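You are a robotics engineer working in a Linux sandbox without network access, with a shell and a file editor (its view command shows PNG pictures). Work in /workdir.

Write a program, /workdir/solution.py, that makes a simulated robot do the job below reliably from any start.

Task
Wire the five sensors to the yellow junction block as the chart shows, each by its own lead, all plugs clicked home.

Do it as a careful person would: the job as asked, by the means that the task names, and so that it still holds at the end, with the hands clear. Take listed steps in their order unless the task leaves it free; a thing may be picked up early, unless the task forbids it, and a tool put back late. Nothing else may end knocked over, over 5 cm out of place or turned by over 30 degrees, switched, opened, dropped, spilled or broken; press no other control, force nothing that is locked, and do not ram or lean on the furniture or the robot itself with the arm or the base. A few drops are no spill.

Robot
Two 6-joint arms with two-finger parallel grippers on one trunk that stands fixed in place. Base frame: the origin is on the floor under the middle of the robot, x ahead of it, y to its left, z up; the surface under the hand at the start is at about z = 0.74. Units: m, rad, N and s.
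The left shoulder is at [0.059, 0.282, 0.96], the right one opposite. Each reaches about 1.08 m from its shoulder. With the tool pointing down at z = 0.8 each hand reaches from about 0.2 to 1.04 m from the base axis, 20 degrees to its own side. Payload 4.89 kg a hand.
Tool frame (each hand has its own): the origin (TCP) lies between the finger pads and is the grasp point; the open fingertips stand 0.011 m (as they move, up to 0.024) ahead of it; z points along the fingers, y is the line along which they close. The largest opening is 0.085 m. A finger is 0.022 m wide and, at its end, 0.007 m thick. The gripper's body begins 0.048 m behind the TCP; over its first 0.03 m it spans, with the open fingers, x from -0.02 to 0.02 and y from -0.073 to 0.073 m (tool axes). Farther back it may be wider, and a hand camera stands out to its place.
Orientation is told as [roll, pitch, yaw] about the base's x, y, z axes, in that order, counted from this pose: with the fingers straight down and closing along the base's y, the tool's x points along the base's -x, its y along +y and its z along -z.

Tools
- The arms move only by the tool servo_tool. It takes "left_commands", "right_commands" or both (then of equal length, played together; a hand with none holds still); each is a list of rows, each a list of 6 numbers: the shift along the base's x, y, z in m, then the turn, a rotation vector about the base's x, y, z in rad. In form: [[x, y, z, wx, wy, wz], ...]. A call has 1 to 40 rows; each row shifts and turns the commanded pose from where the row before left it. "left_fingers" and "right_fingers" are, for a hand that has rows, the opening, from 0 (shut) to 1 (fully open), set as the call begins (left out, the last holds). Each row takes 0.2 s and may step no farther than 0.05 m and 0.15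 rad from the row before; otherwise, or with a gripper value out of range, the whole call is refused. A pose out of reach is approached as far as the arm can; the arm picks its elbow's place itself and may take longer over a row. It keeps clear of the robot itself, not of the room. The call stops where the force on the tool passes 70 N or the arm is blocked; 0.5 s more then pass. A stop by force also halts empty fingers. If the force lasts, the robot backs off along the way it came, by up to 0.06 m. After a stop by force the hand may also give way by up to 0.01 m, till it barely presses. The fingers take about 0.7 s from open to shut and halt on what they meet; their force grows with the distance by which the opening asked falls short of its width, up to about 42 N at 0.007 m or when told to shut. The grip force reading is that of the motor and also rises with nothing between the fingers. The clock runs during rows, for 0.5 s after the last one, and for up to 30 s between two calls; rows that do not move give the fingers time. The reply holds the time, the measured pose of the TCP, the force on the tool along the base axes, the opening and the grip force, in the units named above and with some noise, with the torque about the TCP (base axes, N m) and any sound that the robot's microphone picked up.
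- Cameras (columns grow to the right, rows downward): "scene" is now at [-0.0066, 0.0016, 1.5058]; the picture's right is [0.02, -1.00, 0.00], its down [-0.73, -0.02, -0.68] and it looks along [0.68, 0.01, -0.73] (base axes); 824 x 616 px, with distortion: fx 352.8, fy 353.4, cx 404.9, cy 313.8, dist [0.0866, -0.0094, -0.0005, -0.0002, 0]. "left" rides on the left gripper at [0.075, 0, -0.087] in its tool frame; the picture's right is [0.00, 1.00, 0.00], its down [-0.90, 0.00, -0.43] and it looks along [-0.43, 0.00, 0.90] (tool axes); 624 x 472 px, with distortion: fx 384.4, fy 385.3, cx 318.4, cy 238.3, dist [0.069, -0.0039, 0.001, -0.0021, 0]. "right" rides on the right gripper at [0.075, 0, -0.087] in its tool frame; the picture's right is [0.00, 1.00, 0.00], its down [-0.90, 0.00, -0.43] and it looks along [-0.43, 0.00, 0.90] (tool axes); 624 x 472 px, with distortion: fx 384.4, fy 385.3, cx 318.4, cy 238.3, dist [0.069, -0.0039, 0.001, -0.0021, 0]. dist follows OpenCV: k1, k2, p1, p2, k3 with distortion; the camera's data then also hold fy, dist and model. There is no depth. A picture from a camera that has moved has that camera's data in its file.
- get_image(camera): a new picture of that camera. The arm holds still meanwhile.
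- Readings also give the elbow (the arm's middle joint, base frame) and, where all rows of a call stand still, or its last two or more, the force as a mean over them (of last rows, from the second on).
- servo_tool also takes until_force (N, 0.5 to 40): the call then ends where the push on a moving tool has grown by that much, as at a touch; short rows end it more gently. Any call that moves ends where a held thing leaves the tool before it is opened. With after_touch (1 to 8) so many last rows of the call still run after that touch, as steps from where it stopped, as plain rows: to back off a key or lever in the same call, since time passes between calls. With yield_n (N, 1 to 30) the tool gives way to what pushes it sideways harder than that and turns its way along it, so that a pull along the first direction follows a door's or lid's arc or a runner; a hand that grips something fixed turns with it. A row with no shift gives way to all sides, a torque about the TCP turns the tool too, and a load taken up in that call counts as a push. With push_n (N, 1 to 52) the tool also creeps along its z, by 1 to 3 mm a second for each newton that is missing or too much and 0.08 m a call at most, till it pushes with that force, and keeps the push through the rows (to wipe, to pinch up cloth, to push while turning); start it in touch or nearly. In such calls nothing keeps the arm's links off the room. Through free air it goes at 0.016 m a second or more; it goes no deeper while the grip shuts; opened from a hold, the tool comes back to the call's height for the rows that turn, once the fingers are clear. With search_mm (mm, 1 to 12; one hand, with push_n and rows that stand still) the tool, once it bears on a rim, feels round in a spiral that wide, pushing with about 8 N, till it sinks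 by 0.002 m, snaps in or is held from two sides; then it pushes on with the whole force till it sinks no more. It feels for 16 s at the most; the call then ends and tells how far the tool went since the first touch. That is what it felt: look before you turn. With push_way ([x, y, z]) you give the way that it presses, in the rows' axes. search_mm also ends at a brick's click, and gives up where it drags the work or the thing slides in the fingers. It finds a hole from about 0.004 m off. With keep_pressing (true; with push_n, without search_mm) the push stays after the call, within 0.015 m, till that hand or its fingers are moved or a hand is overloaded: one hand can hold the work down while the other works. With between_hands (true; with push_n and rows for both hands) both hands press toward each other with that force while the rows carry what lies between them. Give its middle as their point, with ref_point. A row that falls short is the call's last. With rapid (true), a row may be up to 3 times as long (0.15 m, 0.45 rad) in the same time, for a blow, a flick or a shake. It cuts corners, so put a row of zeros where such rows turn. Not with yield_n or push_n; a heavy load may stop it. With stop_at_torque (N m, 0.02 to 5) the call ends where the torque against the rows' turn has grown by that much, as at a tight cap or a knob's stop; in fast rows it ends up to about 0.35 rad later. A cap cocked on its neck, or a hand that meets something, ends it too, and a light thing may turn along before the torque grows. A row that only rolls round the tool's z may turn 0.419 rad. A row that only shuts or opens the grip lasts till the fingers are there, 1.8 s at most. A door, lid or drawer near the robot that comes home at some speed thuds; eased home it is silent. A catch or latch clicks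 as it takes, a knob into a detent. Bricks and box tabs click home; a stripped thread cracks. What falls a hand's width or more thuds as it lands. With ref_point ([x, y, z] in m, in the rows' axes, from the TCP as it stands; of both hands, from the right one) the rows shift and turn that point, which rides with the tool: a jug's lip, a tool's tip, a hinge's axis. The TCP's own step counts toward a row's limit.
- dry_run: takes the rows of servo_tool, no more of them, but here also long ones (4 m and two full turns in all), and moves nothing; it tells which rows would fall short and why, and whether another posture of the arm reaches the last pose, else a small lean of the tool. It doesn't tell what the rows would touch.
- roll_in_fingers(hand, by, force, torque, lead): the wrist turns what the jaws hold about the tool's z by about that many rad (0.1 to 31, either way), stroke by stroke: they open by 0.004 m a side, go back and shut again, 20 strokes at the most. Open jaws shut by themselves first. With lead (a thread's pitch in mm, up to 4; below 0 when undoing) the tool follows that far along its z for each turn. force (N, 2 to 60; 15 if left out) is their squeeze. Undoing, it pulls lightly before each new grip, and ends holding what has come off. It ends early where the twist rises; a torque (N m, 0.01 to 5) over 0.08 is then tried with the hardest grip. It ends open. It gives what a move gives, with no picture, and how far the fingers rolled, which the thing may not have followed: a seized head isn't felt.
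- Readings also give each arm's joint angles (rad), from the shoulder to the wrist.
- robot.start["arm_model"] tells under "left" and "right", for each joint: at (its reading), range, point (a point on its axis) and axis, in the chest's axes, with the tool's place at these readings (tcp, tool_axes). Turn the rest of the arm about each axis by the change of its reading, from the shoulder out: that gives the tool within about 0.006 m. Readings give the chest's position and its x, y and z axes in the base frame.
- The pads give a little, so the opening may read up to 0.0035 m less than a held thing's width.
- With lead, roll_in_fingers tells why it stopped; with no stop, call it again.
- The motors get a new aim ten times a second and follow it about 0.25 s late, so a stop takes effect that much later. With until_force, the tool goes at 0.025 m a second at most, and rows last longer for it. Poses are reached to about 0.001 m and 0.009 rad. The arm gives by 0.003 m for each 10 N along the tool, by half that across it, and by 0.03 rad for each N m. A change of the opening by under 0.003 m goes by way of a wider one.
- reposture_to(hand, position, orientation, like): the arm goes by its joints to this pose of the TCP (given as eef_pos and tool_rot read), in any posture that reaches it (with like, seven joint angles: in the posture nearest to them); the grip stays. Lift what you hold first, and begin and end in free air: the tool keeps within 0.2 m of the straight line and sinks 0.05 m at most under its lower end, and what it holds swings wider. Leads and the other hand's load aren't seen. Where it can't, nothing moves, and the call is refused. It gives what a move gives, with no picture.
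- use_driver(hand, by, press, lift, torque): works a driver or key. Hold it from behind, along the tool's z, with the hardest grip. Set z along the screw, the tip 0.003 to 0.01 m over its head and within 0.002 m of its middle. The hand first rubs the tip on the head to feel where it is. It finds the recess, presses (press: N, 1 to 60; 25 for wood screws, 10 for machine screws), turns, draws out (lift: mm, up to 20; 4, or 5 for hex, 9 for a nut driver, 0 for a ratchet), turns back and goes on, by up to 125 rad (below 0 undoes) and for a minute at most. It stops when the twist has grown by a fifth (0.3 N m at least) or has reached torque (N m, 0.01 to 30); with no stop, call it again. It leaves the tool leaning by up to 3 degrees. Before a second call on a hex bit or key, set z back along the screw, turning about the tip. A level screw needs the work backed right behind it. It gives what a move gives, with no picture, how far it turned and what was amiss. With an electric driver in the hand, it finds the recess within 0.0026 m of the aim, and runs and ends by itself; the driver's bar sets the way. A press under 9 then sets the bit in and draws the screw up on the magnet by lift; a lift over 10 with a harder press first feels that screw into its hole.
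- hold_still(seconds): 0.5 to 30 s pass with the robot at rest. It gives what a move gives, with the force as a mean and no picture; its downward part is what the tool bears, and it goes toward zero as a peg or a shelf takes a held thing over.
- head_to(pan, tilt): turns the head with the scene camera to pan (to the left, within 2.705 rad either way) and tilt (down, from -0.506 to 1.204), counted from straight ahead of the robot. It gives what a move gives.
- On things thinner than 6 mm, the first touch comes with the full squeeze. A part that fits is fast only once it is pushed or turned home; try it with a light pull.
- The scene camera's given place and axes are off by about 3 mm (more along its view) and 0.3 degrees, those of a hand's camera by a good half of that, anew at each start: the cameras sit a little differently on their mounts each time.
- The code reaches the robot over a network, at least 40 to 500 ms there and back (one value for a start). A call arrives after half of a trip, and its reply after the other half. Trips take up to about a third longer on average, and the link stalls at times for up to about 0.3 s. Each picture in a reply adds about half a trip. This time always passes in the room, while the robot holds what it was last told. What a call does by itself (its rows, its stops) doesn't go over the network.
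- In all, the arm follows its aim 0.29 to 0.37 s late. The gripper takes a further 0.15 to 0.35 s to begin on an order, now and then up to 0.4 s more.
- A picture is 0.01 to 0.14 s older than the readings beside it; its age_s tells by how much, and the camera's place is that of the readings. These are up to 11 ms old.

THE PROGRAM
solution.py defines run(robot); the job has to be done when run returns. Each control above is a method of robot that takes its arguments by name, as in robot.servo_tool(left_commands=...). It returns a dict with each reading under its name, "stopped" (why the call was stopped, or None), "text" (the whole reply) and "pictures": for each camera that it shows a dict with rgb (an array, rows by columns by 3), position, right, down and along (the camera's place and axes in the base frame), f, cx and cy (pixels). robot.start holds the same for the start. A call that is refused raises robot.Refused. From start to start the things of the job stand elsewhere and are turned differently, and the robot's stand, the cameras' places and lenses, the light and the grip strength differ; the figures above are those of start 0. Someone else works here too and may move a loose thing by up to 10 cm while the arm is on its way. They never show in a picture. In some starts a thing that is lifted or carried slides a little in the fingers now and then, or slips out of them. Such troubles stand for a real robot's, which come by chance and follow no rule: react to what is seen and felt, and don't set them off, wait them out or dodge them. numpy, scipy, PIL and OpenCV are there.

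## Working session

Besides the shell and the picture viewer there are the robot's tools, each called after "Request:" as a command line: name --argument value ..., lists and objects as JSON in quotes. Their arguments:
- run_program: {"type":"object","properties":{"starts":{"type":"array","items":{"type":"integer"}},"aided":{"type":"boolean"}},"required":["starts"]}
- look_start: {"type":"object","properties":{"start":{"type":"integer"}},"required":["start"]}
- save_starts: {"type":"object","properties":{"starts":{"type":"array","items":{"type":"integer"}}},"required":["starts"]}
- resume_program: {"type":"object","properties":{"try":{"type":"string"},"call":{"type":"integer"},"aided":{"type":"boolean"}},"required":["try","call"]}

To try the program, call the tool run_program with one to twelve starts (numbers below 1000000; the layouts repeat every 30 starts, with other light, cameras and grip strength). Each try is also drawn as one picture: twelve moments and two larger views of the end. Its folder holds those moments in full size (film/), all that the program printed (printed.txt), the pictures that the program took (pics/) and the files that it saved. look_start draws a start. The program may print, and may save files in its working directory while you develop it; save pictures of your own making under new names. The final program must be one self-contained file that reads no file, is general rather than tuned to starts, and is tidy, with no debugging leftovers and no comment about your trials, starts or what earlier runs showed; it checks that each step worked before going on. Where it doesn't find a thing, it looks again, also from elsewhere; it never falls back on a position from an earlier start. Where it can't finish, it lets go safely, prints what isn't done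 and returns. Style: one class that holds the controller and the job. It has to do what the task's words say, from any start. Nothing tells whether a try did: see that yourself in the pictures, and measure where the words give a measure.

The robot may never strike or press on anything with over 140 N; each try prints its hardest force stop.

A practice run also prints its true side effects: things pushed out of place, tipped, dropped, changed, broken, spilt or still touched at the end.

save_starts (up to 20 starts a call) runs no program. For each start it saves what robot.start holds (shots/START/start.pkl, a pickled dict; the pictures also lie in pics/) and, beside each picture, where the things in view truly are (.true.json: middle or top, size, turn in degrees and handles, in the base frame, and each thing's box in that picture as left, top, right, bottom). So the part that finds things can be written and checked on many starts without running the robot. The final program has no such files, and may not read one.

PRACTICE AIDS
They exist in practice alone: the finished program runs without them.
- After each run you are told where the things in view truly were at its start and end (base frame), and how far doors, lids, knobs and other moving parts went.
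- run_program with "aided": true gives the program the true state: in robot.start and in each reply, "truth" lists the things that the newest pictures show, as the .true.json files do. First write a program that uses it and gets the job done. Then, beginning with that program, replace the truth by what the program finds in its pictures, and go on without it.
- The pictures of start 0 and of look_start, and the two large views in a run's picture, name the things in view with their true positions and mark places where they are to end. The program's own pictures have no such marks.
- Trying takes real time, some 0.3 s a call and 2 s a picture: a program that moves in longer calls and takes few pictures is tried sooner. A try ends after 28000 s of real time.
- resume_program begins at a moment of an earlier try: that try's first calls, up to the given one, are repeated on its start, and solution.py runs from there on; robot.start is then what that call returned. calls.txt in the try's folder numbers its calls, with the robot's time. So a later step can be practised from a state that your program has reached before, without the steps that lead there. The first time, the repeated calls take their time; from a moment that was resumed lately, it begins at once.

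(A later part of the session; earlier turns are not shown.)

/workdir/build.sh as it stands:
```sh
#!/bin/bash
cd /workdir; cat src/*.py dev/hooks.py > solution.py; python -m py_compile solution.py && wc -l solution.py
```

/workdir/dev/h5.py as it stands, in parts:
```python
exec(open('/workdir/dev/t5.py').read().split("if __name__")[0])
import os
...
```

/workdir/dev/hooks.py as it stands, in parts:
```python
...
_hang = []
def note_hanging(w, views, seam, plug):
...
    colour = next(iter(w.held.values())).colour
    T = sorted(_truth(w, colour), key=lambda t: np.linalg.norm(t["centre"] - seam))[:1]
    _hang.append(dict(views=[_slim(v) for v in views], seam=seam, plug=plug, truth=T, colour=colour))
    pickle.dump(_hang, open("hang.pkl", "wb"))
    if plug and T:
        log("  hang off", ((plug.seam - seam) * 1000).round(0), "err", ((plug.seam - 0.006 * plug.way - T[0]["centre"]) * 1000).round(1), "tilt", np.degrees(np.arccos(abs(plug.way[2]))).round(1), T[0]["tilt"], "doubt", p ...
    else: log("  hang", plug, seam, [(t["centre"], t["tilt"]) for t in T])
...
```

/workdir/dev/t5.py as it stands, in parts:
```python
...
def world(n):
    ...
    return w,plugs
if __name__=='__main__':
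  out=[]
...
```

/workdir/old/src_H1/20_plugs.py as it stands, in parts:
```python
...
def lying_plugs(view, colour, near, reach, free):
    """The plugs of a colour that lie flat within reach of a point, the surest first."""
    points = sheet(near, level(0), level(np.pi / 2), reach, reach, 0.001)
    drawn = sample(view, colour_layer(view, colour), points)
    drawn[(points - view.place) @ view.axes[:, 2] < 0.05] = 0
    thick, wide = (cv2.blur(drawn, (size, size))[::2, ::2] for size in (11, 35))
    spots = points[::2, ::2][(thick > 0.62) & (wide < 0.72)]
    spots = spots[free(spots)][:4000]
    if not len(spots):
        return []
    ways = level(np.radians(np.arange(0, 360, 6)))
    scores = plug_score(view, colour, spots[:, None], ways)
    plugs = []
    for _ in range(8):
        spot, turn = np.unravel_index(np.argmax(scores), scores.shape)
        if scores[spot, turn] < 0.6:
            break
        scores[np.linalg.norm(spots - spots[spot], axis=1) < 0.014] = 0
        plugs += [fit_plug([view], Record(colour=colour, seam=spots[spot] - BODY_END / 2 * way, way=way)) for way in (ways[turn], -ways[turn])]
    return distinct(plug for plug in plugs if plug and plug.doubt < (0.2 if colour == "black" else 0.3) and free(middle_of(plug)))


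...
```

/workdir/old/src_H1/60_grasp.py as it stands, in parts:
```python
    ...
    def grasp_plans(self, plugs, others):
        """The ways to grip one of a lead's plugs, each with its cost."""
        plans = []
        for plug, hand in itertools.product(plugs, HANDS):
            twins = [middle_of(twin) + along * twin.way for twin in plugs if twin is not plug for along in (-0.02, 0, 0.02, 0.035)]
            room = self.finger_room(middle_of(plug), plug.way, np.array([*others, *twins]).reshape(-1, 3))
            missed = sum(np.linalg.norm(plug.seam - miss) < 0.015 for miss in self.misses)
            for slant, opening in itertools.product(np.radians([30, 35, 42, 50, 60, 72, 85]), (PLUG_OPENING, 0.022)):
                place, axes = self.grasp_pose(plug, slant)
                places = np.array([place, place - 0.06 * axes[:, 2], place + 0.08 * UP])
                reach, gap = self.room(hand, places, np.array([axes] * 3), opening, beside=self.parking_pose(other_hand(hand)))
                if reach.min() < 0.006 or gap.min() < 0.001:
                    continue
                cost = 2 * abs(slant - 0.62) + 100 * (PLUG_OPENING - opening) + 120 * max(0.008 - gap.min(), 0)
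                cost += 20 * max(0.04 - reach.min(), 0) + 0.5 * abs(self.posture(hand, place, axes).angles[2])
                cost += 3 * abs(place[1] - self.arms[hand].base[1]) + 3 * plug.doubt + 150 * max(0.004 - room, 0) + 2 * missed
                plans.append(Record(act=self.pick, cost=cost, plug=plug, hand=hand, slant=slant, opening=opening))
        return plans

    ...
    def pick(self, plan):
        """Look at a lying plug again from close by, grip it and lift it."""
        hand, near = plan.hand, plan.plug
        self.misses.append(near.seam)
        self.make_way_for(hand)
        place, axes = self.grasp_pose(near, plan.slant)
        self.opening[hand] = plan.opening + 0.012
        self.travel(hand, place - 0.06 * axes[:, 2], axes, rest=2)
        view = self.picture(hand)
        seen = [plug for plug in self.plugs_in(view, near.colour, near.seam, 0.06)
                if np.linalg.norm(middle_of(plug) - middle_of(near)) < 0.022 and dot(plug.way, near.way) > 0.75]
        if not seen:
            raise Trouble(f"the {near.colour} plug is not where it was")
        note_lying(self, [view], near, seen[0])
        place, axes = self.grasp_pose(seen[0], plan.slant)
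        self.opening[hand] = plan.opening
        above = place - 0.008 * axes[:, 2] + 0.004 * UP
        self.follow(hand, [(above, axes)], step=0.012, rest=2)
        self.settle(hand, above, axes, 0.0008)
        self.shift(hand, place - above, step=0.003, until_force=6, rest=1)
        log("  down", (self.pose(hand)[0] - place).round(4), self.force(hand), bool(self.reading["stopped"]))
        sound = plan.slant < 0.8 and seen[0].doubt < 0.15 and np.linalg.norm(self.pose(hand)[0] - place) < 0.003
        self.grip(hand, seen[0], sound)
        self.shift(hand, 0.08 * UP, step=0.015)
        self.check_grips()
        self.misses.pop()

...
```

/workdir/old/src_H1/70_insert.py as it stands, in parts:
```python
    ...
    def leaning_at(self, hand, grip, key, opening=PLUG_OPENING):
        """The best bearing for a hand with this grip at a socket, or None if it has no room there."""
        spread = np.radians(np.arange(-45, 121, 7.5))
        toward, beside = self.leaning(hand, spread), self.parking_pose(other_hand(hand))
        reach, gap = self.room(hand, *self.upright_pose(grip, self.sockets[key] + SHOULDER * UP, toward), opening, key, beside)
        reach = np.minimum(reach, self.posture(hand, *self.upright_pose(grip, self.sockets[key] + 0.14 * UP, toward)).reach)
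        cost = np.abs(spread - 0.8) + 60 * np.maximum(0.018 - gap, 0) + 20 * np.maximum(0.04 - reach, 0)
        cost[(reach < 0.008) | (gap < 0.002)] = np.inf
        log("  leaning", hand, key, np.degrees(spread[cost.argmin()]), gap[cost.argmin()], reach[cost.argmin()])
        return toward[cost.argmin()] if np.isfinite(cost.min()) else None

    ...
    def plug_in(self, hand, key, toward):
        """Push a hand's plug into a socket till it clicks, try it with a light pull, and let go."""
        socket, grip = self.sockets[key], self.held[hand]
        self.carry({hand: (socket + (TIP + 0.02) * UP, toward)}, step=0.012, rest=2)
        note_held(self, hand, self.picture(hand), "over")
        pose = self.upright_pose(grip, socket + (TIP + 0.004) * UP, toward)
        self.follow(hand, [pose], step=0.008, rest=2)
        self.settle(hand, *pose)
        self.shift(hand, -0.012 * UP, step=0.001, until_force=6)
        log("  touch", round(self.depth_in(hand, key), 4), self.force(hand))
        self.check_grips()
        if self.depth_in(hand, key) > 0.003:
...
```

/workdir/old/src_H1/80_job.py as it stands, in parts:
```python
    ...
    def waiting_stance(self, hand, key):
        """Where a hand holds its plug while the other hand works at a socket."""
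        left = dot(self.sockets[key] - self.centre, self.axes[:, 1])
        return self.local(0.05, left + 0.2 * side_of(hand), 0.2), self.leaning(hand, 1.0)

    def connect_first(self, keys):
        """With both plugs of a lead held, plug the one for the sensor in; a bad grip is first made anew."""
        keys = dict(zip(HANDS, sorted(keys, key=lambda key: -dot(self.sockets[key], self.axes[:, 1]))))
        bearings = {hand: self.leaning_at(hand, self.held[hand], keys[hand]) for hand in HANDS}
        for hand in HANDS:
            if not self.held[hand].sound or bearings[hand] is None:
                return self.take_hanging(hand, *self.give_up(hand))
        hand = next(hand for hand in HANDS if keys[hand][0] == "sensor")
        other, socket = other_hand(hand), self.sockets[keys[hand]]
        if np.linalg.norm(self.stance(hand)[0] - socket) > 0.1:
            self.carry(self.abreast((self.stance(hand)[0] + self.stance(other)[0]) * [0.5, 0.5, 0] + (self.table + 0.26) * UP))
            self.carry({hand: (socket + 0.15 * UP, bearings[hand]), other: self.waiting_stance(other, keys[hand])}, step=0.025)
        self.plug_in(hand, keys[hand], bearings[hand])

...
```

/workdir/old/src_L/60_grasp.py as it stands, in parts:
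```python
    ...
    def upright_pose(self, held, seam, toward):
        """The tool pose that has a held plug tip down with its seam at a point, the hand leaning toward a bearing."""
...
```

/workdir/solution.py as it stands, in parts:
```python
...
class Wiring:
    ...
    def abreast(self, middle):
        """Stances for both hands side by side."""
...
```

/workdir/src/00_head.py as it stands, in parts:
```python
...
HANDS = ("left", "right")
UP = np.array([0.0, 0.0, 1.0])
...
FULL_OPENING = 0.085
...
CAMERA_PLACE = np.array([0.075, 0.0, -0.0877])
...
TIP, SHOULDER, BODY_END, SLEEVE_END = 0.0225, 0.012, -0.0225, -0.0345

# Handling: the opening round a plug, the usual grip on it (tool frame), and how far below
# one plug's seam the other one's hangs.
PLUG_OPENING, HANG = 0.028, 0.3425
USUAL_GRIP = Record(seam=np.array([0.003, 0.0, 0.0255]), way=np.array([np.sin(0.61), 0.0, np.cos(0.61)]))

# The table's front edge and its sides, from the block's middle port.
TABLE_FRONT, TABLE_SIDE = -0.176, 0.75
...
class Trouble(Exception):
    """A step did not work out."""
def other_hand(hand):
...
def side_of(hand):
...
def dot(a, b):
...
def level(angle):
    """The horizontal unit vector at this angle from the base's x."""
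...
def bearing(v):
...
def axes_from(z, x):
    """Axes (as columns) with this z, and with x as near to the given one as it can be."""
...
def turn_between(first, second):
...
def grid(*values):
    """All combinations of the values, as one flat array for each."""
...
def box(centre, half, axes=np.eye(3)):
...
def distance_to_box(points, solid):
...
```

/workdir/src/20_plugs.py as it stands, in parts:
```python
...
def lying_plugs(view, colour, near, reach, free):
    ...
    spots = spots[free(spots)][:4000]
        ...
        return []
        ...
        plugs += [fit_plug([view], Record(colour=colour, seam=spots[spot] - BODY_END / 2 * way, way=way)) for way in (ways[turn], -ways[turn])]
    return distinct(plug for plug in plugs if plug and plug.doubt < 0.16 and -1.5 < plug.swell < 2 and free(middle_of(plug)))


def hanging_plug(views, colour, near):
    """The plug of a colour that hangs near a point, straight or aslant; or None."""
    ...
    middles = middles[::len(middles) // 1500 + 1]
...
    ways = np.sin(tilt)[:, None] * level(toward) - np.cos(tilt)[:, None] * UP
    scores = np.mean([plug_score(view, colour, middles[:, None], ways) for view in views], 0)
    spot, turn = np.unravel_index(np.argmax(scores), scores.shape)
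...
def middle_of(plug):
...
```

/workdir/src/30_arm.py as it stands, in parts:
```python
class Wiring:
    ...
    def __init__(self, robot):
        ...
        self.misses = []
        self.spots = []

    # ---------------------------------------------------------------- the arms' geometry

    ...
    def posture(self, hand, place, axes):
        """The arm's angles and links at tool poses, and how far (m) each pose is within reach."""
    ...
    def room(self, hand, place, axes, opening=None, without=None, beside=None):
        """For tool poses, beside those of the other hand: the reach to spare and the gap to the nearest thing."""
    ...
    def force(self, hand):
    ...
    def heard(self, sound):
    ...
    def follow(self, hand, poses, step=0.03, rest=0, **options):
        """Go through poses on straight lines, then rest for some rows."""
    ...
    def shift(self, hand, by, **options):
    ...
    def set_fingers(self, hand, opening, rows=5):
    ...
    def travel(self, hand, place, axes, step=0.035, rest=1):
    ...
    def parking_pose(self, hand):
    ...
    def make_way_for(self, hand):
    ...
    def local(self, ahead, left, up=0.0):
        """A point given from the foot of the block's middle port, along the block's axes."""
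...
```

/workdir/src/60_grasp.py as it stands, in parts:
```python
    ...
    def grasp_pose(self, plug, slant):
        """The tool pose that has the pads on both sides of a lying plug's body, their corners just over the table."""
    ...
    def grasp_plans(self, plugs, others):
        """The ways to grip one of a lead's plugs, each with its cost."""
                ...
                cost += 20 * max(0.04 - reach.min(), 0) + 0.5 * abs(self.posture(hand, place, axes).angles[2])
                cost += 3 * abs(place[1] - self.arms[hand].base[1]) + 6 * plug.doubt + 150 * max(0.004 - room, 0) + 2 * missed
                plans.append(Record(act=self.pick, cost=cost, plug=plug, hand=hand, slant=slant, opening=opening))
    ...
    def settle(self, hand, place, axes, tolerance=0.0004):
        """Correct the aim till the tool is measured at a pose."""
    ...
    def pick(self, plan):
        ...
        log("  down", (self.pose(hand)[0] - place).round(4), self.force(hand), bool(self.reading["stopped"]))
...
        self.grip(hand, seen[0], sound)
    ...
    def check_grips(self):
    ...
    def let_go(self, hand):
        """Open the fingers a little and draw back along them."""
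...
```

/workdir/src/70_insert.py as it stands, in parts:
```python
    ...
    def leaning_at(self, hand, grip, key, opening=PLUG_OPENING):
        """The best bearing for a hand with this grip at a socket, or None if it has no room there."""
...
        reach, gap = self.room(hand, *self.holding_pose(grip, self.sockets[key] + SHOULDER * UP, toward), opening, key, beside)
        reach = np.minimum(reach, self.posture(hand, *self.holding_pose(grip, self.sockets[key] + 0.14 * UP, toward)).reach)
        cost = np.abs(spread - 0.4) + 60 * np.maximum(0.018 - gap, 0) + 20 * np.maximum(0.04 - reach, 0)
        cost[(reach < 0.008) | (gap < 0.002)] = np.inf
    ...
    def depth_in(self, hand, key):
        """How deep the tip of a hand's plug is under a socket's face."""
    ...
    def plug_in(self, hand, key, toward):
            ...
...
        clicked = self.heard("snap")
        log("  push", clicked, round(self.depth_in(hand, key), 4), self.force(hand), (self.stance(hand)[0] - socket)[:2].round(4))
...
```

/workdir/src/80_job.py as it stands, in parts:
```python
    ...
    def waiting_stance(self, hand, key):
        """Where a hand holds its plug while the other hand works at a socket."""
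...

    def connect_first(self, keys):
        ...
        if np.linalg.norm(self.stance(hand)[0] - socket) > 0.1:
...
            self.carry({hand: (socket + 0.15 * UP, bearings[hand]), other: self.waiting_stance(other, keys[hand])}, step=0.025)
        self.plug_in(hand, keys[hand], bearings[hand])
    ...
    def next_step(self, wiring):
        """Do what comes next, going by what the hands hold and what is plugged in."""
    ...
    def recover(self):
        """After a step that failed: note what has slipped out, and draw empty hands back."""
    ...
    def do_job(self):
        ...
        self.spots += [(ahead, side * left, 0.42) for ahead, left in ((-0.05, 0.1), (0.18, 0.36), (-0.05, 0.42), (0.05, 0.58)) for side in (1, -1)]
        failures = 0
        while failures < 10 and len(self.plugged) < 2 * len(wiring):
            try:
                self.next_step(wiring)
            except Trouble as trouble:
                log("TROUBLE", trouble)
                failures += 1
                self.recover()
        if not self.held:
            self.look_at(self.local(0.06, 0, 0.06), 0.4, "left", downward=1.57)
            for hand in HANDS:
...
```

```bash
cd /workdir; python - <<'E'
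s=open('src/20_plugs.py').read()
s=s.replace('''if plug and plug.doubt < (0.2 if colour == "black" else 0.3) and free(middle_of(plug)))''','''if plug and plug.doubt < 0.16 and -1.5 < plug.swell < 2 and free(middle_of(plug)))''')
s=s.replace('''    ways = np.c_[(*grid(*[np.linspace(-1.2, 1.2, 15)] * 2),)]
    ways = ways[np.linalg.norm(ways, axis=1) < 1.25]
    ways = np.c_[ways * np.sinc(np.linalg.norm(ways, axis=1) / np.pi)[:, None], -np.cos(np.linalg.norm(ways, axis=1))]
''','''    tilt, toward = grid(np.arange(0.05, 1.4, 0.2), np.arange(0, 6.2, 0.3))
    ways = np.sin(tilt)[:, None] * level(toward) - np.cos(tilt)[:, None] * UP
''')
open('src/20_plugs.py','w').write(s)

s=open('src/60_grasp.py').read()
s=s.replace("sound = plan.slant < 0.8 and seen[0].doubt < 0.15 and np.linalg.norm(self.pose(hand)[0] - place) < 0.003","sound = np.linalg.norm(self.pose(hand)[0] - place) < 0.005")
s=s.replace("3 * plug.doubt + 150","6 * plug.doubt + 150")
open('src/60_grasp.py','w').write(s)

s=open('src/70_insert.py').read()
a=s.index("        self.carry({hand: (socket + (TIP + 0.02)"); b=s.index("        clicked = self.heard")
s=s[:a]+'''        pose = self.upright_pose(grip, socket + (TIP + 0.016) * UP, toward)
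        self.carry({hand: (socket + (TIP + 0.016) * UP, toward)}, step=0.012, rest=2)
        self.settle(hand, *pose)
        note_held(self, hand, self.picture(hand), "over")
        self.shift(hand, -0.01 * UP, step=0.004, until_force=6)
        if not self.reading["stopped"]:
            self.shift(hand, -0.016 * UP, step=0.001, until_force=6)
        log("  touch", round(self.depth_in(hand, key), 4), self.force(hand))
        self.check_grips()
        if self.depth_in(hand, key) > 0.0045:
            self.shift(hand, -0.022 * UP, step=0.001, until_force=22)
        if not self.heard("snap"):
            tip = self.aim[hand][1] @ (grip.seam + TIP * grip.way)
            self.send({hand: [np.zeros(6)] * 5}, push_n=25, search_mm=7, push_way=[0, 0, -1], ref_point=tip.tolist())
            log("  searched")
'''+s[b:]
s=s.replace('''        toward, beside = self.leaning(hand, spread), self.parking_pose(other_hand(hand))''','''        toward, beside = self.leaning(hand, self.sockets[key], spread), self.parking_pose(other_hand(hand))''')
s=s.replace("spread = np.radians(np.arange(-45, 121, 7.5))","spread = np.radians(np.arange(-75, 98, 7.5))").replace("np.abs(spread - 0.8) + 60","np.abs(spread - 0.4) + 60")
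open('src/70_insert.py','w').write(s)

s=open('src/80_job.py').read()
s=s.replace('''        left = dot(self.sockets[key] - self.centre, self.axes[:, 1])
        return self.local(0.05, left + 0.2 * side_of(hand), 0.2), self.leaning(hand, 1.0)''','''        seam = self.local(0.05, dot(self.sockets[key] - self.centre, self.axes[:, 1]) + 0.2 * side_of(hand), 0.2)
        return seam, self.leaning(hand, seam, 0.7)''')
open('src/80_job.py','w').write(s)
E
cat > src/65_hang.py <<'E'

    # ---------------------------------------------------------------- carrying a lead, and passing it between the hands

    def leaning(self, hand, seam, spread):
        """The bearing of a hand at a plug that leans this far outward from the way to its shoulder."""
        return bearing(self.arms[hand].base - seam) % (2 * np.pi) - side_of(hand) * spread

    @staticmethod
    def holding_pose(grip, seam, toward, way=-UP):
        """The tool pose that has a gripped plug's seam at a point and its tip down, the hand leaning toward a bearing."""
        axes = axes_from(way, level(toward)) @ axes_from(grip.way, -UP).T
        return seam - axes @ grip.seam, axes

    def stance(self, hand):
        """Where a hand aims to have its plug's seam, and the bearing toward which it leans."""
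        place, axes = self.aim[hand]
        return place + axes @ self.held[hand].seam, bearing(-axes[:, 2]) % (2 * np.pi)

    def carry(self, goals, step=0.02, rest=0):
        """Take the plug of one hand, or those of both together, upright to new stances."""
        starts = {hand: self.stance(hand) for hand in goals}
        count = 1 + int(max(max(np.linalg.norm(goals[hand][0] - seam) / step, abs(goals[hand][1] - toward) / 0.1)
                            for hand, (seam, toward) in starts.items()))
        shares, moves, poses = np.arange(count + 1) / count, {}, {}
        for hand, (seam, toward) in starts.items():
            poses[hand] = self.holding_pose(self.held[hand], seam + shares[:, None] * (goals[hand][0] - seam), toward + shares * (goals[hand][1] - toward))
            line = list(zip(*poses[hand]))
            if np.linalg.norm(turn_between(self.aim[hand][1], line[0][1])) > 0.03:
                self.follow(hand, line[:1])
            line[0] = self.aim[hand]
            moves[hand] = [np.r_[b[0] - a[0], turn_between(a[1], b[1])] for a, b in zip(line, line[1:])] + [np.zeros(6)] * rest
        for hand in goals:
            reach, gap = self.room(hand, *poses[hand], beside=poses.get(other_hand(hand)))
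            if reach.min() < 0.005 or gap[1:-1].min(initial=1) < 0.003:
                log("   tight", hand, reach.min(), gap.min(), reach.argmin(), gap.argmin(), count)
        finished = self.send(moves)
        self.check_grips()
        if not finished:
            raise Trouble(f"a hand was stopped: {self.reading['stopped']}")

    def bring_abreast(self, middle=None):
        """Bring the two held plugs side by side, well above the table: where they are, or over a point."""
        if middle is None:
            middle = (self.stance("left")[0] + self.stance("right")[0]) / 2
        seams = {hand: np.r_[middle[:2], self.table + 0.26] + 0.09 * side_of(hand) * self.axes[:, 1] for hand in HANDS}
        self.carry({hand: (seam, self.leaning(hand, seam, 0.5)) for hand, seam in seams.items()})

    def watching_poses(self, seam, toward):
        """The poses from which a hand measures a hanging plug."""
        return [self.holding_pose(USUAL_GRIP, seam + 0.09 * level(toward + turn) + 0.12 * UP, toward + turn) for turn in (0.45, -0.45, 0.0)]

    def meeting(self, keeper):
        """Stances over the open table for a hand that lets a lead hang, and for the other hand at the lead's lower plug."""
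        taker, sides = other_hand(keeper), np.arange(0.12, 0.45, 0.04)
        ahead, left, high, own, theirs = grid(np.arange(-0.08, 0.13, 0.04), np.r_[sides, -sides], (0.11, 0.15), *[np.arange(-0.3, 1.3, 0.3)] * 2)
        low = self.centre + np.c_[ahead, left, high] @ self.axes.T
        stances = {keeper: (low + HANG * UP + 0.02 * level(self.leaning(keeper, low, own)), self.leaning(keeper, low, own)),
                   taker: (low, self.leaning(taker, low, theirs))}
        above = self.holding_pose(self.held[keeper], *stances[keeper])
        below = [self.holding_pose(self.held.get(taker, USUAL_GRIP), *stances[taker]), *self.watching_poses(*stances[taker])]
        reach = np.min([self.posture(keeper, *above).reach] + [self.posture(taker, *pose).reach for pose in below], 0)
        cost = 3 * np.linalg.norm((low - self.aim[keeper][0])[:, :2], axis=1) + 0.5 * np.abs(own - 0.5) + 0.5 * np.abs(theirs - 0.5) + 3 * high
        cost += 10 * np.maximum(0.24 - np.abs(left), 0) + 8 * np.maximum(-ahead, 0) + 30 * np.maximum(0.06 - reach, 0) + 100 * (reach < 0.015)
        for place, axes in below[1:]:
            sight = low - place - axes @ CAMERA_PLACE
            backdrop = low - sight * ((high - 0.03) / sight[:, 2])[:, None]
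            gaps = np.min([distance_to_box(backdrop, solid) for solid in self.solids + self.chart], 0)
            cost += (15 if self.held[keeper].colour == "black" else 3) * np.maximum(0.09 - gaps, 0)
        best = np.argsort(cost)[:400]
        above, below = tuple(part[best] for part in above), [tuple(part[best] for part in pose) for pose in below]
        gap = np.min([self.room(taker, *pose, opening=0.06, beside=above)[1] for pose in below], 0)
        cost = cost[best] + 40 * np.maximum(0.05 - gap, 0)
        log("  meeting", [a[best[cost.argmin()]].round(3) for a in (ahead, left, high, own, theirs, reach)], gap[cost.argmin()], cost.min())
        return {hand: tuple(part[best[cost.argmin()]] for part in stance) for hand, stance in stances.items()}

    def let_hang(self, keeper):
        """Lift a lead by one plug till the other hangs free; give the stance for the hand that is to take it."""
        self.make_way_for(keeper)
        stances, grip = self.meeting(keeper), self.held[keeper]
        (top, toward), here = stances[keeper], self.stance(keeper)[0]
        for share in (0.0, 0.3, 0.6, 1.0):
            pose = self.holding_pose(grip, np.r_[(here + share * (top - here))[:2], max(here[2], self.table + 0.27)], toward)
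            if self.posture(keeper, *pose).reach > 0.03:
                break
        self.travel(keeper, *pose, step=0.015, rest=0)
        self.check_grips()
        self.carry({keeper: (top + 0.6 * (self.stance(keeper)[0] - top) * [1, 1, 0] - 0.06 * UP, toward)}, step=0.012)
        self.carry({keeper: (top, toward)}, step=0.008)
        return stances[other_hand(keeper)]

    def watch_hanging(self, hand, seam, toward):
        """Measure the plug that hangs near a point from three sides, over and over till it has stopped swinging."""
        colour = self.held[other_hand(hand)].colour
        self.hanging = [box(seam + 0.14 * UP, [0.025, 0.025, 0.17])]
        self.opening[hand] = 0.06
        views = []
        for pose in self.watching_poses(seam, toward) * 3:
            self.travel(hand, *pose, rest=6 if views else 30)
            self.check_grips()
            views = views[-2:] + [self.picture(hand)]
            plug = hanging_plug(views, colour, seam) if len(views) == 3 else None
            note_hanging(self, views, seam, plug)
            if plug and plug.doubt < (0.12 if colour == "black" else 0.08):
                return plug
        raise Trouble(f"the hanging {colour} plug is not seen clearly")

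    def take_hanging(self, hand, seam, toward):
        """Grip the plug that hangs near a point, from a side where the hand is clear of its cable, and set it upright."""
        plug = self.watch_hanging(hand, seam, toward)
        self.hanging = [box(plug.seam + (SLEEVE_END - 0.006) * plug.way + 0.15 * UP, [0.003, 0.003, 0.15])]
        self.opening[hand] = 0.042
        bearings = toward + np.arange(-2.0, 2.01, 0.1)
        places, axes = self.holding_pose(USUAL_GRIP, plug.seam, bearings, plug.way)
        reach, gap = np.min([self.room(hand, places - back * axes[..., 2], axes) for back in (0, 0.03, 0.06)], 0)
        reach = np.minimum(reach, self.posture(hand, *self.holding_pose(USUAL_GRIP, plug.seam, bearings)).reach)
        best = np.argmin(0.5 * np.abs(bearings - toward) + 200 * np.maximum(0.008 - gap, 0) + 60 * np.maximum(0.03 - reach, 0))
        log("  take", bearings[best] - toward, reach[best], gap[best])
        if reach[best] < 0.004 or gap[best] < -0.002:
            raise Trouble(f"the hanging {plug.colour} plug is out of reach")
        place, axes = places[best], axes[best]
        self.travel(hand, place - 0.06 * axes[:, 2], axes, rest=0)
        self.hanging = []
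        self.follow(hand, [(place, axes)], step=0.01, rest=2)
        self.settle(hand, place, axes, 0.0008)
        self.check_grips()
        self.grip(hand, plug)
        self.follow(hand, [self.holding_pose(self.held[hand], plug.seam + 0.03 * UP, bearings[best])], step=0.01)

    def give_up(self, giver):
        """With both plugs held, let one hang from the other and open the fingers round it."""
        keeper = other_hand(giver)
        self.bring_abreast()
        stances = self.meeting(keeper)
        low, toward = stances[giver]
        self.bring_abreast(low)
        self.carry({keeper: stances[keeper], giver: (low + 0.012 * UP, toward)})
        del self.held[giver]
        self.set_fingers(giver, FULL_OPENING)
        self.shift(giver, 0.1 * level(toward), step=0.015)
        return stances[giver]
E
sed -i 's/upright_pose/holding_pose/g' src/*.py
python - <<'E'
s=open('/workdir/src/80_job.py').read()
s=s.replace("            self.carry(self.abreast((self.stance(hand)[0] + self.stance(other)[0]) * [0.5, 0.5, 0] + (self.table + 0.26) * UP))\n","            self.bring_abreast()\n")
open('/workdir/src/80_job.py','w').write(s)
s=open('/workdir/dev/hooks.py').read()
s=s.replace("def note_hanging(w, views, seam, plug):\n","def note_hanging(w, views, seam, plug):\n    if len(views) < 3: return\n")
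open('/workdir/dev/hooks.py','w').write(s)
E
cd dev; cat > k1.py <<'E'
# kinematic walk through the job with given slants and kinks
exec(open('/workdir/dev/t5.py').read().split("if __name__")[0])
out=[]
def log(*a):
    if 'tight' in a[0] or 'take' in a[0]: out.append(a)
def note_held(*a): pass
rng=np.random.default_rng(1)
class K(Wiring):
    def send(s,moves,**o):
        for h,rows in moves.items():
            p,a=s.aim[h]
            for r in rows:
                r=np.array(r); assert np.linalg.norm(r[:3])<=0.0501 and np.linalg.norm(r[3:])<=0.1501,(r,)
                p,a=p+r[:3],Rotation.from_rotvec(r[3:]).as_matrix()@a
            s.aim[h]=(p,a)
        return True
    def pose(s,h): return s.aim[h]
    def holding(s,h): return True
    def picture(s,c): return None
    def watch_hanging(s,hand,seam,toward):
        s.hanging=[box(seam+0.14*UP,[0.025,0.025,0.17])]; s.opening[hand]=0.06
        for pose in s.watching_poses(seam,toward): s.travel(hand,*pose)
        t=s.kink; way=np.sin(t)*level(rng.uniform(0,6.28))-np.cos(t)*UP
        return Record(colour=s.held[other_hand(hand)].colour,seam=seam+np.r_[rng.uniform(-0.035,0.035,2),0],way=way)
    def plug_in(s,hand,key,toward):
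        s.carry({hand:(s.sockets[key]+(TIP+0.016)*UP,toward)}); s.shift(hand,-0.026*UP); s.plugged[key]=s.held[hand].colour; s.let_go(hand)
Wiring=K
wiring={c:(("sensor",a),("port",b)) for c,a,b in (("green",0,3),("orange",1,0),("black",2,4),("blue",3,1),("red",4,2))}
for n in range(int(sys.argv[1]),int(sys.argv[2])):
    w,plugs=world(n); w.reading=dict(w.reading)
    for c in rng.permutation(list(plugs)):
        plans=w.grasp_plans(plugs[c],np.zeros((0,3)))
        if sys.argv[3]=='steep': plans=[p for p in plans if p.slant>rng.choice([0.8,1.0,1.2,1.4])] or plans
        if not plans: print(n,c,'NONE'); continue
        p=min(plans,key=lambda p:p.cost); out.clear(); steps=0
        try:
            w.make_way_for(p.hand); w.opening[p.hand]=p.opening; place,axes=w.grasp_pose(p.plug,p.slant); w.travel(p.hand,place-0.06*axes[:,2],axes); w.aim[p.hand]=(place,axes)
            w.grip(p.hand,p.plug,sound=sys.argv[3]!='steep'); w.shift(p.hand,0.08*UP); w.kink=0.05
            while w.held:
                out.append(('step',steps)); w.next_step(wiring); steps+=1; w.kink=rng.uniform(0.4,0.9)
                assert steps<9
        except Exception as e:
            out.append(('EXC',repr(e))); w.held={}; w.hanging=[]; w.aim={h:w.parking_pose(h) for h in HANDS}
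            for k in wiring[c]: w.plugged[k]=c
        bad=[o for o in out if 'tight' in o[0] or 'EXC' in o[0] or ('take' in o[0] and (o[2]<0.015 or o[3]<0.003))]
        if bad: print(n,c,p.hand,round(np.degrees(p.slant)),[[round(float(x),3) if isinstance(x,(float,np.floating)) else str(x).strip() for x in o] for o in out if o in bad or o[0]=='step'])
E
(time python k1.py 0 12 plain > /tmp/k1.txt) 2>&1 | grep real & python k1.py 12 20 steep > /tmp/k2.txt; wait; cut -c1-330 /tmp/k1.txt | tr -d "'" | head -20; echo; cut -c1-330 /tmp/k2.txt | tr -d "'" | head -30
```

```text
real	0m1.316s
Traceback (most recent call last):
  File "/workdir/dev/k1.py", line 30, in <module>
    w,plugs=world(n); w.reading=dict(w.reading)
            ~~~~~^^^
  File "<string>", line 5, in world
  File "sol", line 503, in __init__
  File "/workdir/dev/k1.py", line 17, in pose
    def pose(s,h): return s.aim[h]
                          ^^^^^
AttributeError: 'K' object has no attribute 'aim'
```

```bash
cd /workdir/dev; sed -i 's/    def pose(s,h): return s.aim\[h\]/    def pose(s,h): return s.aim[h] if hasattr(s,"aim") else super().pose(h)/' k1.py; export OMP_NUM_THREADS=1; (time python k1.py 0 12 plain > /tmp/k1.txt) 2>&1 | grep real & python k1.py 12 20 steep > /tmp/k2.txt; wait; cut -c1-330 /tmp/k1.txt | tr -d "'" | head -20; echo; cut -c1-330 /tmp/k2.txt | tr -d "'" | head -30
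```

```text
real	0m56.121s

12 red left 60 [[step, 0], [step, 1], [take, 0.8, 0.02, 0.002], [EXC, "Trouble(no clear way for the left hand)"]]
12 black left 60 [[step, 0], [step, 1], [take, -0.2, 0.029, 0.0], [step, 2], [step, 3]]
13 black NONE
14 red left 60 [[step, 0], [step, 1], [EXC, "Trouble(no clear way for the left hand)"]]
14 green left 50 [[step, 0], [step, 1], [EXC, "Trouble(no clear way for the left hand)"]]
15 black left 60 [[step, 0], [step, 1], [take, 0.1, -0.09, 0.002], [EXC, "Trouble(the hanging black plug is out of reach)"]]
16 black left 60 [[step, 0], [step, 1], [take, 0.1, -0.04, 0.001], [EXC, "Trouble(the hanging black plug is out of reach)"]]
17 green left 60 [[step, 0], [step, 1], [EXC, "Trouble(no clear way for the left hand)"]]
17 black NONE
19 black left 60 [[step, 0], [step, 1], [take, -0.1, -0.026, -0.001], [EXC, "Trouble(the hanging black plug is out of reach)"]]
```

```bash
cd /workdir/dev; export OMP_NUM_THREADS=1; sed -i "s/    if 'tight' in a\[0\] or 'take' in a\[0\]: out.append(a)/    if 'tight' in a[0] or 'take' in a[0] or 'meeting' in a[0]: out.append(a)/; s/out.append(('EXC',repr(e)));/out.append(('EXC',repr(e),[f.name+str(f.lineno) for f in __import__('traceback').extract_tb(e.__traceback__)][2:],w.room(p.hand,*w.aim[p.hand]),[o[1] for o in out if 'meeting' in o[0]][-1:]));/" k1.py; python k1.py 12 20 steep | sed "s/np.float64//g" | tr -d "'\"" | cut -c1-420
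```

```text
12 red left 60 [[step, 0], [step, 1], [take, 0.8, 0.02, 0.002], [EXC, Trouble(no clear way for the left hand), [connect_first1313, take_hanging1200, travel683], ((0.12798323672689776), (0.07807846514895071)), [[(0.0), (-0.24), (0.11), (0.6), (0.6), (0.083)]]]]
12 black left 60 [[step, 0], [step, 1], [take, -0.2, 0.029, 0.0], [step, 2], [step, 3]]
13 black NONE
14 red left 60 [[step, 0], [step, 1], [EXC, Trouble(no clear way for the left hand), [connect_first1313, take_hanging1200, travel683], ((0.06105776995504959), (0.10563440654569066)), [[(0.12), (0.24), (0.11), (0.0), (0.0), (0.06)]]]]
14 green left 50 [[step, 0], [step, 1], [EXC, Trouble(no clear way for the left hand), [connect_first1313, take_hanging1200, travel683], ((0.10222165033723203), (0.11232816459252248)), [[(0.0), (0.32), (0.11), (0.3), (1.2), (0.057)]]]]
15 black left 60 [[step, 0], [step, 1], [take, 0.1, -0.09, 0.002], [EXC, Trouble(the hanging black plug is out of reach), [connect_first1313, take_hanging1198], ((0.15057595737050689), (0.10668374145548926)), [[(0.0), (-0.24), (0.11), (0.6), (0.3), (0.088)]]]]
16 black left 60 [[step, 0], [step, 1], [take, 0.1, -0.04, 0.001], [EXC, Trouble(the hanging black plug is out of reach), [connect_first1313, take_hanging1198], ((0.12755559292884266), (0.11330842141307663)), [[(0.08), (-0.24), (0.11), (0.6), (0.6), (0.082)]]]]
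17 green left 60 [[step, 0], [step, 1], [EXC, Trouble(no clear way for the left hand), [connect_first1313, take_hanging1200, travel683], ((0.12690213238710096), (0.11495274078430794)), [[(0.0), (-0.24), (0.11), (0.6), (0.6), (0.081)]]]]
17 black NONE
19 black left 60 [[step, 0], [step, 1], [take, -0.1, -0.026, -0.001], [EXC, Trouble(the hanging black plug is out of reach), [connect_first1313, take_hanging1198], ((0.15296115149933273), (0.11940744280099297)), [[(0.12), (-0.24), (0.11), (0.6), (0.3), (0.12)]]]]
```

```bash
cd /workdir; python - <<'E'
s=open('src/00_head.py').read()
a=s.index("# Handling:"); b=s.index("# The table's front")
s=s[:a]+'''# Handling: the opening round a plug, how far below one plug's seam the other one's hangs,
# and the grips on a plug that hangs or stands (tool frame), the usual one first.
PLUG_OPENING, HANG = 0.028, 0.3425
GRIPS = [Record(seam=np.array([-0.004, 0.0, 0.0153]) + 0.0125 * way, way=way)
         for way in (np.array([np.sin(slant), 0.0, np.cos(slant)]) for slant in np.radians([35, 46, 57]))]
USUAL_GRIP = GRIPS[0]

'''+s[b:]
open('src/00_head.py','w').write(s)
s=open('src/65_hang.py').read()
a=s.index("        bearings = toward + np.arange"); b=s.index("        self.hanging = []\n        self.follow")
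s=s[:a]+'''        bearings, choices = toward + np.arange(-1.6, 1.61, 0.1), []
        for rank, grip in enumerate(GRIPS):
            places, axes = self.holding_pose(grip, plug.seam, bearings, plug.way)
            reach, gap = np.min([self.room(hand, places - back * axes[..., 2], axes) for back in (0, 0.03, 0.06, 0.09)], 0)
            reach = np.minimum(reach, self.posture(hand, *self.holding_pose(grip, plug.seam, bearings)).reach)
            cost = 0.6 * rank + 0.5 * np.abs(bearings - toward) + 300 * np.maximum(0.007 - gap, 0) + 60 * np.maximum(0.03 - reach, 0)
            choices += [(cost[k], bearings[k], places[k], axes[k]) for k in np.flatnonzero((reach > 0.005) & (gap > 0))]
        if not choices:
            raise Trouble(f"the hanging {plug.colour} plug is out of reach")
        _, chosen, place, axes = min(choices, key=lambda choice: choice[0])
        log("  take", chosen - toward, *self.room(hand, place, axes), _, np.degrees(np.arccos(dot(axes[:, 2], plug.way))))
        self.shift(hand, 0.05 * level(toward))
        self.travel(hand, place - 0.09 * axes[:, 2], axes, rest=0)
'''+s[b:]
s=s.replace("plug.seam + 0.03 * UP, bearings[best])","plug.seam + 0.03 * UP, chosen)")
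s=s.replace("below = [self.holding_pose(self.held.get(taker, USUAL_GRIP), *stances[taker]), *self.watching_poses(*stances[taker])]","below = self.watching_poses(*stances[taker]) + [self.holding_pose(grip, *stances[taker]) for grip in (USUAL_GRIP, self.held.get(taker, GRIPS[-1]))]")
s=s.replace("for place, axes in below[1:]:","for place, axes in below[:3]:")
s=s.replace("+ 0.5 * np.abs(own - 0.5) + 0.5 * np.abs(theirs - 0.5) + 3 * high\n","+ 0.5 * np.abs(theirs - 0.5) + 3 * high\n        cost += 0.7 * np.abs(own - (0.5, 1.2, -0.3)[self.setbacks % 3])\n")
open('src/65_hang.py','w').write(s)
s=open('src/30_arm.py').read()
s=s.replace("        self.spots = []\n","        self.spots = []\n        self.setbacks = 0\n")
open('src/30_arm.py','w').write(s)
s=open('src/80_job.py').read()
s=s.replace('''        failures = 0
        while failures < 10 and len(self.plugged) < 2 * len(wiring):
            try:
                self.next_step(wiring)
            except Trouble as trouble:
                log("TROUBLE", trouble)
                failures += 1
                self.recover()''','''        failures = 0
        while failures < 12 and self.setbacks < 5 and len(self.plugged) < 2 * len(wiring):
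            try:
                self.next_step(wiring)
                self.setbacks = 0
            except Trouble as trouble:
                log("TROUBLE", trouble)
                failures += 1
                self.setbacks += 1
                self.recover()''')
open('src/80_job.py','w').write(s)
E
cd dev; export OMP_NUM_THREADS=1; python k1.py 0 10 steep > /tmp/k1.txt & python k1.py 12 22 steep > /tmp/k2.txt; wait; cat /tmp/k1.txt /tmp/k2.txt | sed "s/np.float64//g" | tr -d "'\"" | cut -c1-380
```

```text
1 blue right 50 [[step, 0], [step, 1], [EXC, Trouble(no clear way for the right hand), [connect_first1320, take_hanging1207, travel686], ((0.05166716731628301), (0.15658286213430503)), [[(0.08), (-0.28), (0.11), (0.3), (0.3), (0.063)]]]]
3 green left 50 [[step, 0], [step, 1], [EXC, Trouble(no clear way for the left hand), [connect_first1320, take_hanging1207, travel686], ((0.11876595037625999), (0.15625521938126183)), [[(0.0), (-0.24), (0.11), (0.6), (0.3), (0.118)]]]]
5 black left 60 [[step, 0], [step, 1], [EXC, Trouble(no clear way for the left hand), [connect_first1320, take_hanging1207, travel686], ((0.09202185701572554), (0.13849353733928657)), [[(0.0), (0.24), (0.11), (0.3), (-0.3), (0.06)]]]]
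5 green left 60 [[step, 0], [step, 1], [EXC, Trouble(no clear way for the left hand), [connect_first1320, take_hanging1207, travel686], ((0.08361729163901073), (0.13544626448967165)), [[(0.0), (0.24), (0.11), (0.3), (0.0), (0.06)]]]]
7 black left 60 [[step, 0], [step, 1], [EXC, Trouble(no clear way for the left hand), [connect_first1320, take_hanging1207, travel686], ((0.12442316263812915), (0.15979668045563622)), [[(0.04), (-0.24), (0.11), (0.6), (0.6), (0.083)]]]]
8 blue right 50 [[step, 0], [step, 1], [EXC, Trouble(no clear way for the right hand), [connect_first1320, take_hanging1207, travel686], ((0.038807606489449656), (0.1557444455570029)), [[(0.0), (-0.24), (0.11), (0.3), (0.3), (0.042)]]]]
13 black NONE
14 orange right 50 [[step, 0], [step, 1], [EXC, Trouble(no clear way for the right hand), [connect_first1320, take_hanging1207, travel686], ((0.042937448115112485), (0.10526601203470891)), [[(0.12), (-0.24), (0.11), (0.0), (0.0), (0.061)]]]]
15 green left 50 [[step, 0], [step, 1], [EXC, Trouble(no clear way for the left hand), [connect_first1320, take_hanging1207, travel686], ((0.06701104758283719), (0.15939087347901404)), [[(0.0), (0.24), (0.11), (0.3), (0.3), (0.064)]]]]
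15 black left 72 [[step, 0], [step, 1], [EXC, Trouble(no clear way for the left hand), [connect_first1320, take_hanging1207, travel686], ((0.06705028494050036), (0.1395103856084233)), [[(0.0), (0.24), (0.11), (0.3), (-0.3), (0.064)]]]]
17 black NONE
20 blue right 60 [[step, 0], [step, 1], [EXC, Trouble(no clear way for the right hand), [connect_first1320, take_hanging1207, travel686], ((0.048448229998100965), (0.16004700859480653)), [[(-0.04), (-0.24), (0.11), (0.3), (0.3), (0.058)]]]]
```

```bash
cd /workdir; python - <<'E'
s=open('src/65_hang.py').read()
s=s.replace('''            reach, gap = np.min([self.room(hand, places - back * axes[..., 2], axes) for back in (0, 0.03, 0.06, 0.09)], 0)
''','''            away = axes_from(axes[..., 1], level(bearings) + 0.5 * UP)[..., 0]
            reach, gap = np.min([self.room(hand, places + back * away, axes) for back in (0, 0.03, 0.06, 0.09)], 0)
''')
s=s.replace("(cost[k], bearings[k], places[k], axes[k])","(cost[k], bearings[k], places[k], axes[k], away[k])").replace("_, chosen, place, axes = min","_, chosen, place, axes, away = min")
s=s.replace("        self.shift(hand, 0.05 * level(toward))\n        self.travel(hand, place - 0.09 * axes[:, 2], axes, rest=0)","        self.travel(hand, place + 0.09 * away, axes, rest=0)")
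open('src/65_hang.py','w').write(s)
E
cd dev; export OMP_NUM_THREADS=1; python k1.py 0 12 steep > /tmp/k1.txt & python k1.py 12 24 steep > /tmp/k2.txt; wait; cat /tmp/k1.txt /tmp/k2.txt | sed "s/np.float64//g" | tr -d "'\"" | cut -c1-300
```

```text
1 blue right 50 [[step, 0], [step, 1], [EXC, Trouble(no clear way for the right hand), [connect_first1320, take_hanging1207, travel686], ((0.06737825814085367), (0.10733990998414068)), [[(0.08), (-0.28), (0.11), (0.3), (0.3), (0.063)]]]]
13 black NONE
17 black NONE
20 blue right 72 [[step, 0], [step, 1], [EXC, Trouble(no clear way for the right hand), [connect_first1320, take_hanging1207, travel686], ((0.06385703566146554), (0.10451374274506879)), [[(-0.04), (-0.24), (0.11), (0.3), (0.3), (0.058)]]]]
```

```bash
cd /workdir; ./build.sh
```

```text
1456 solution.py
```

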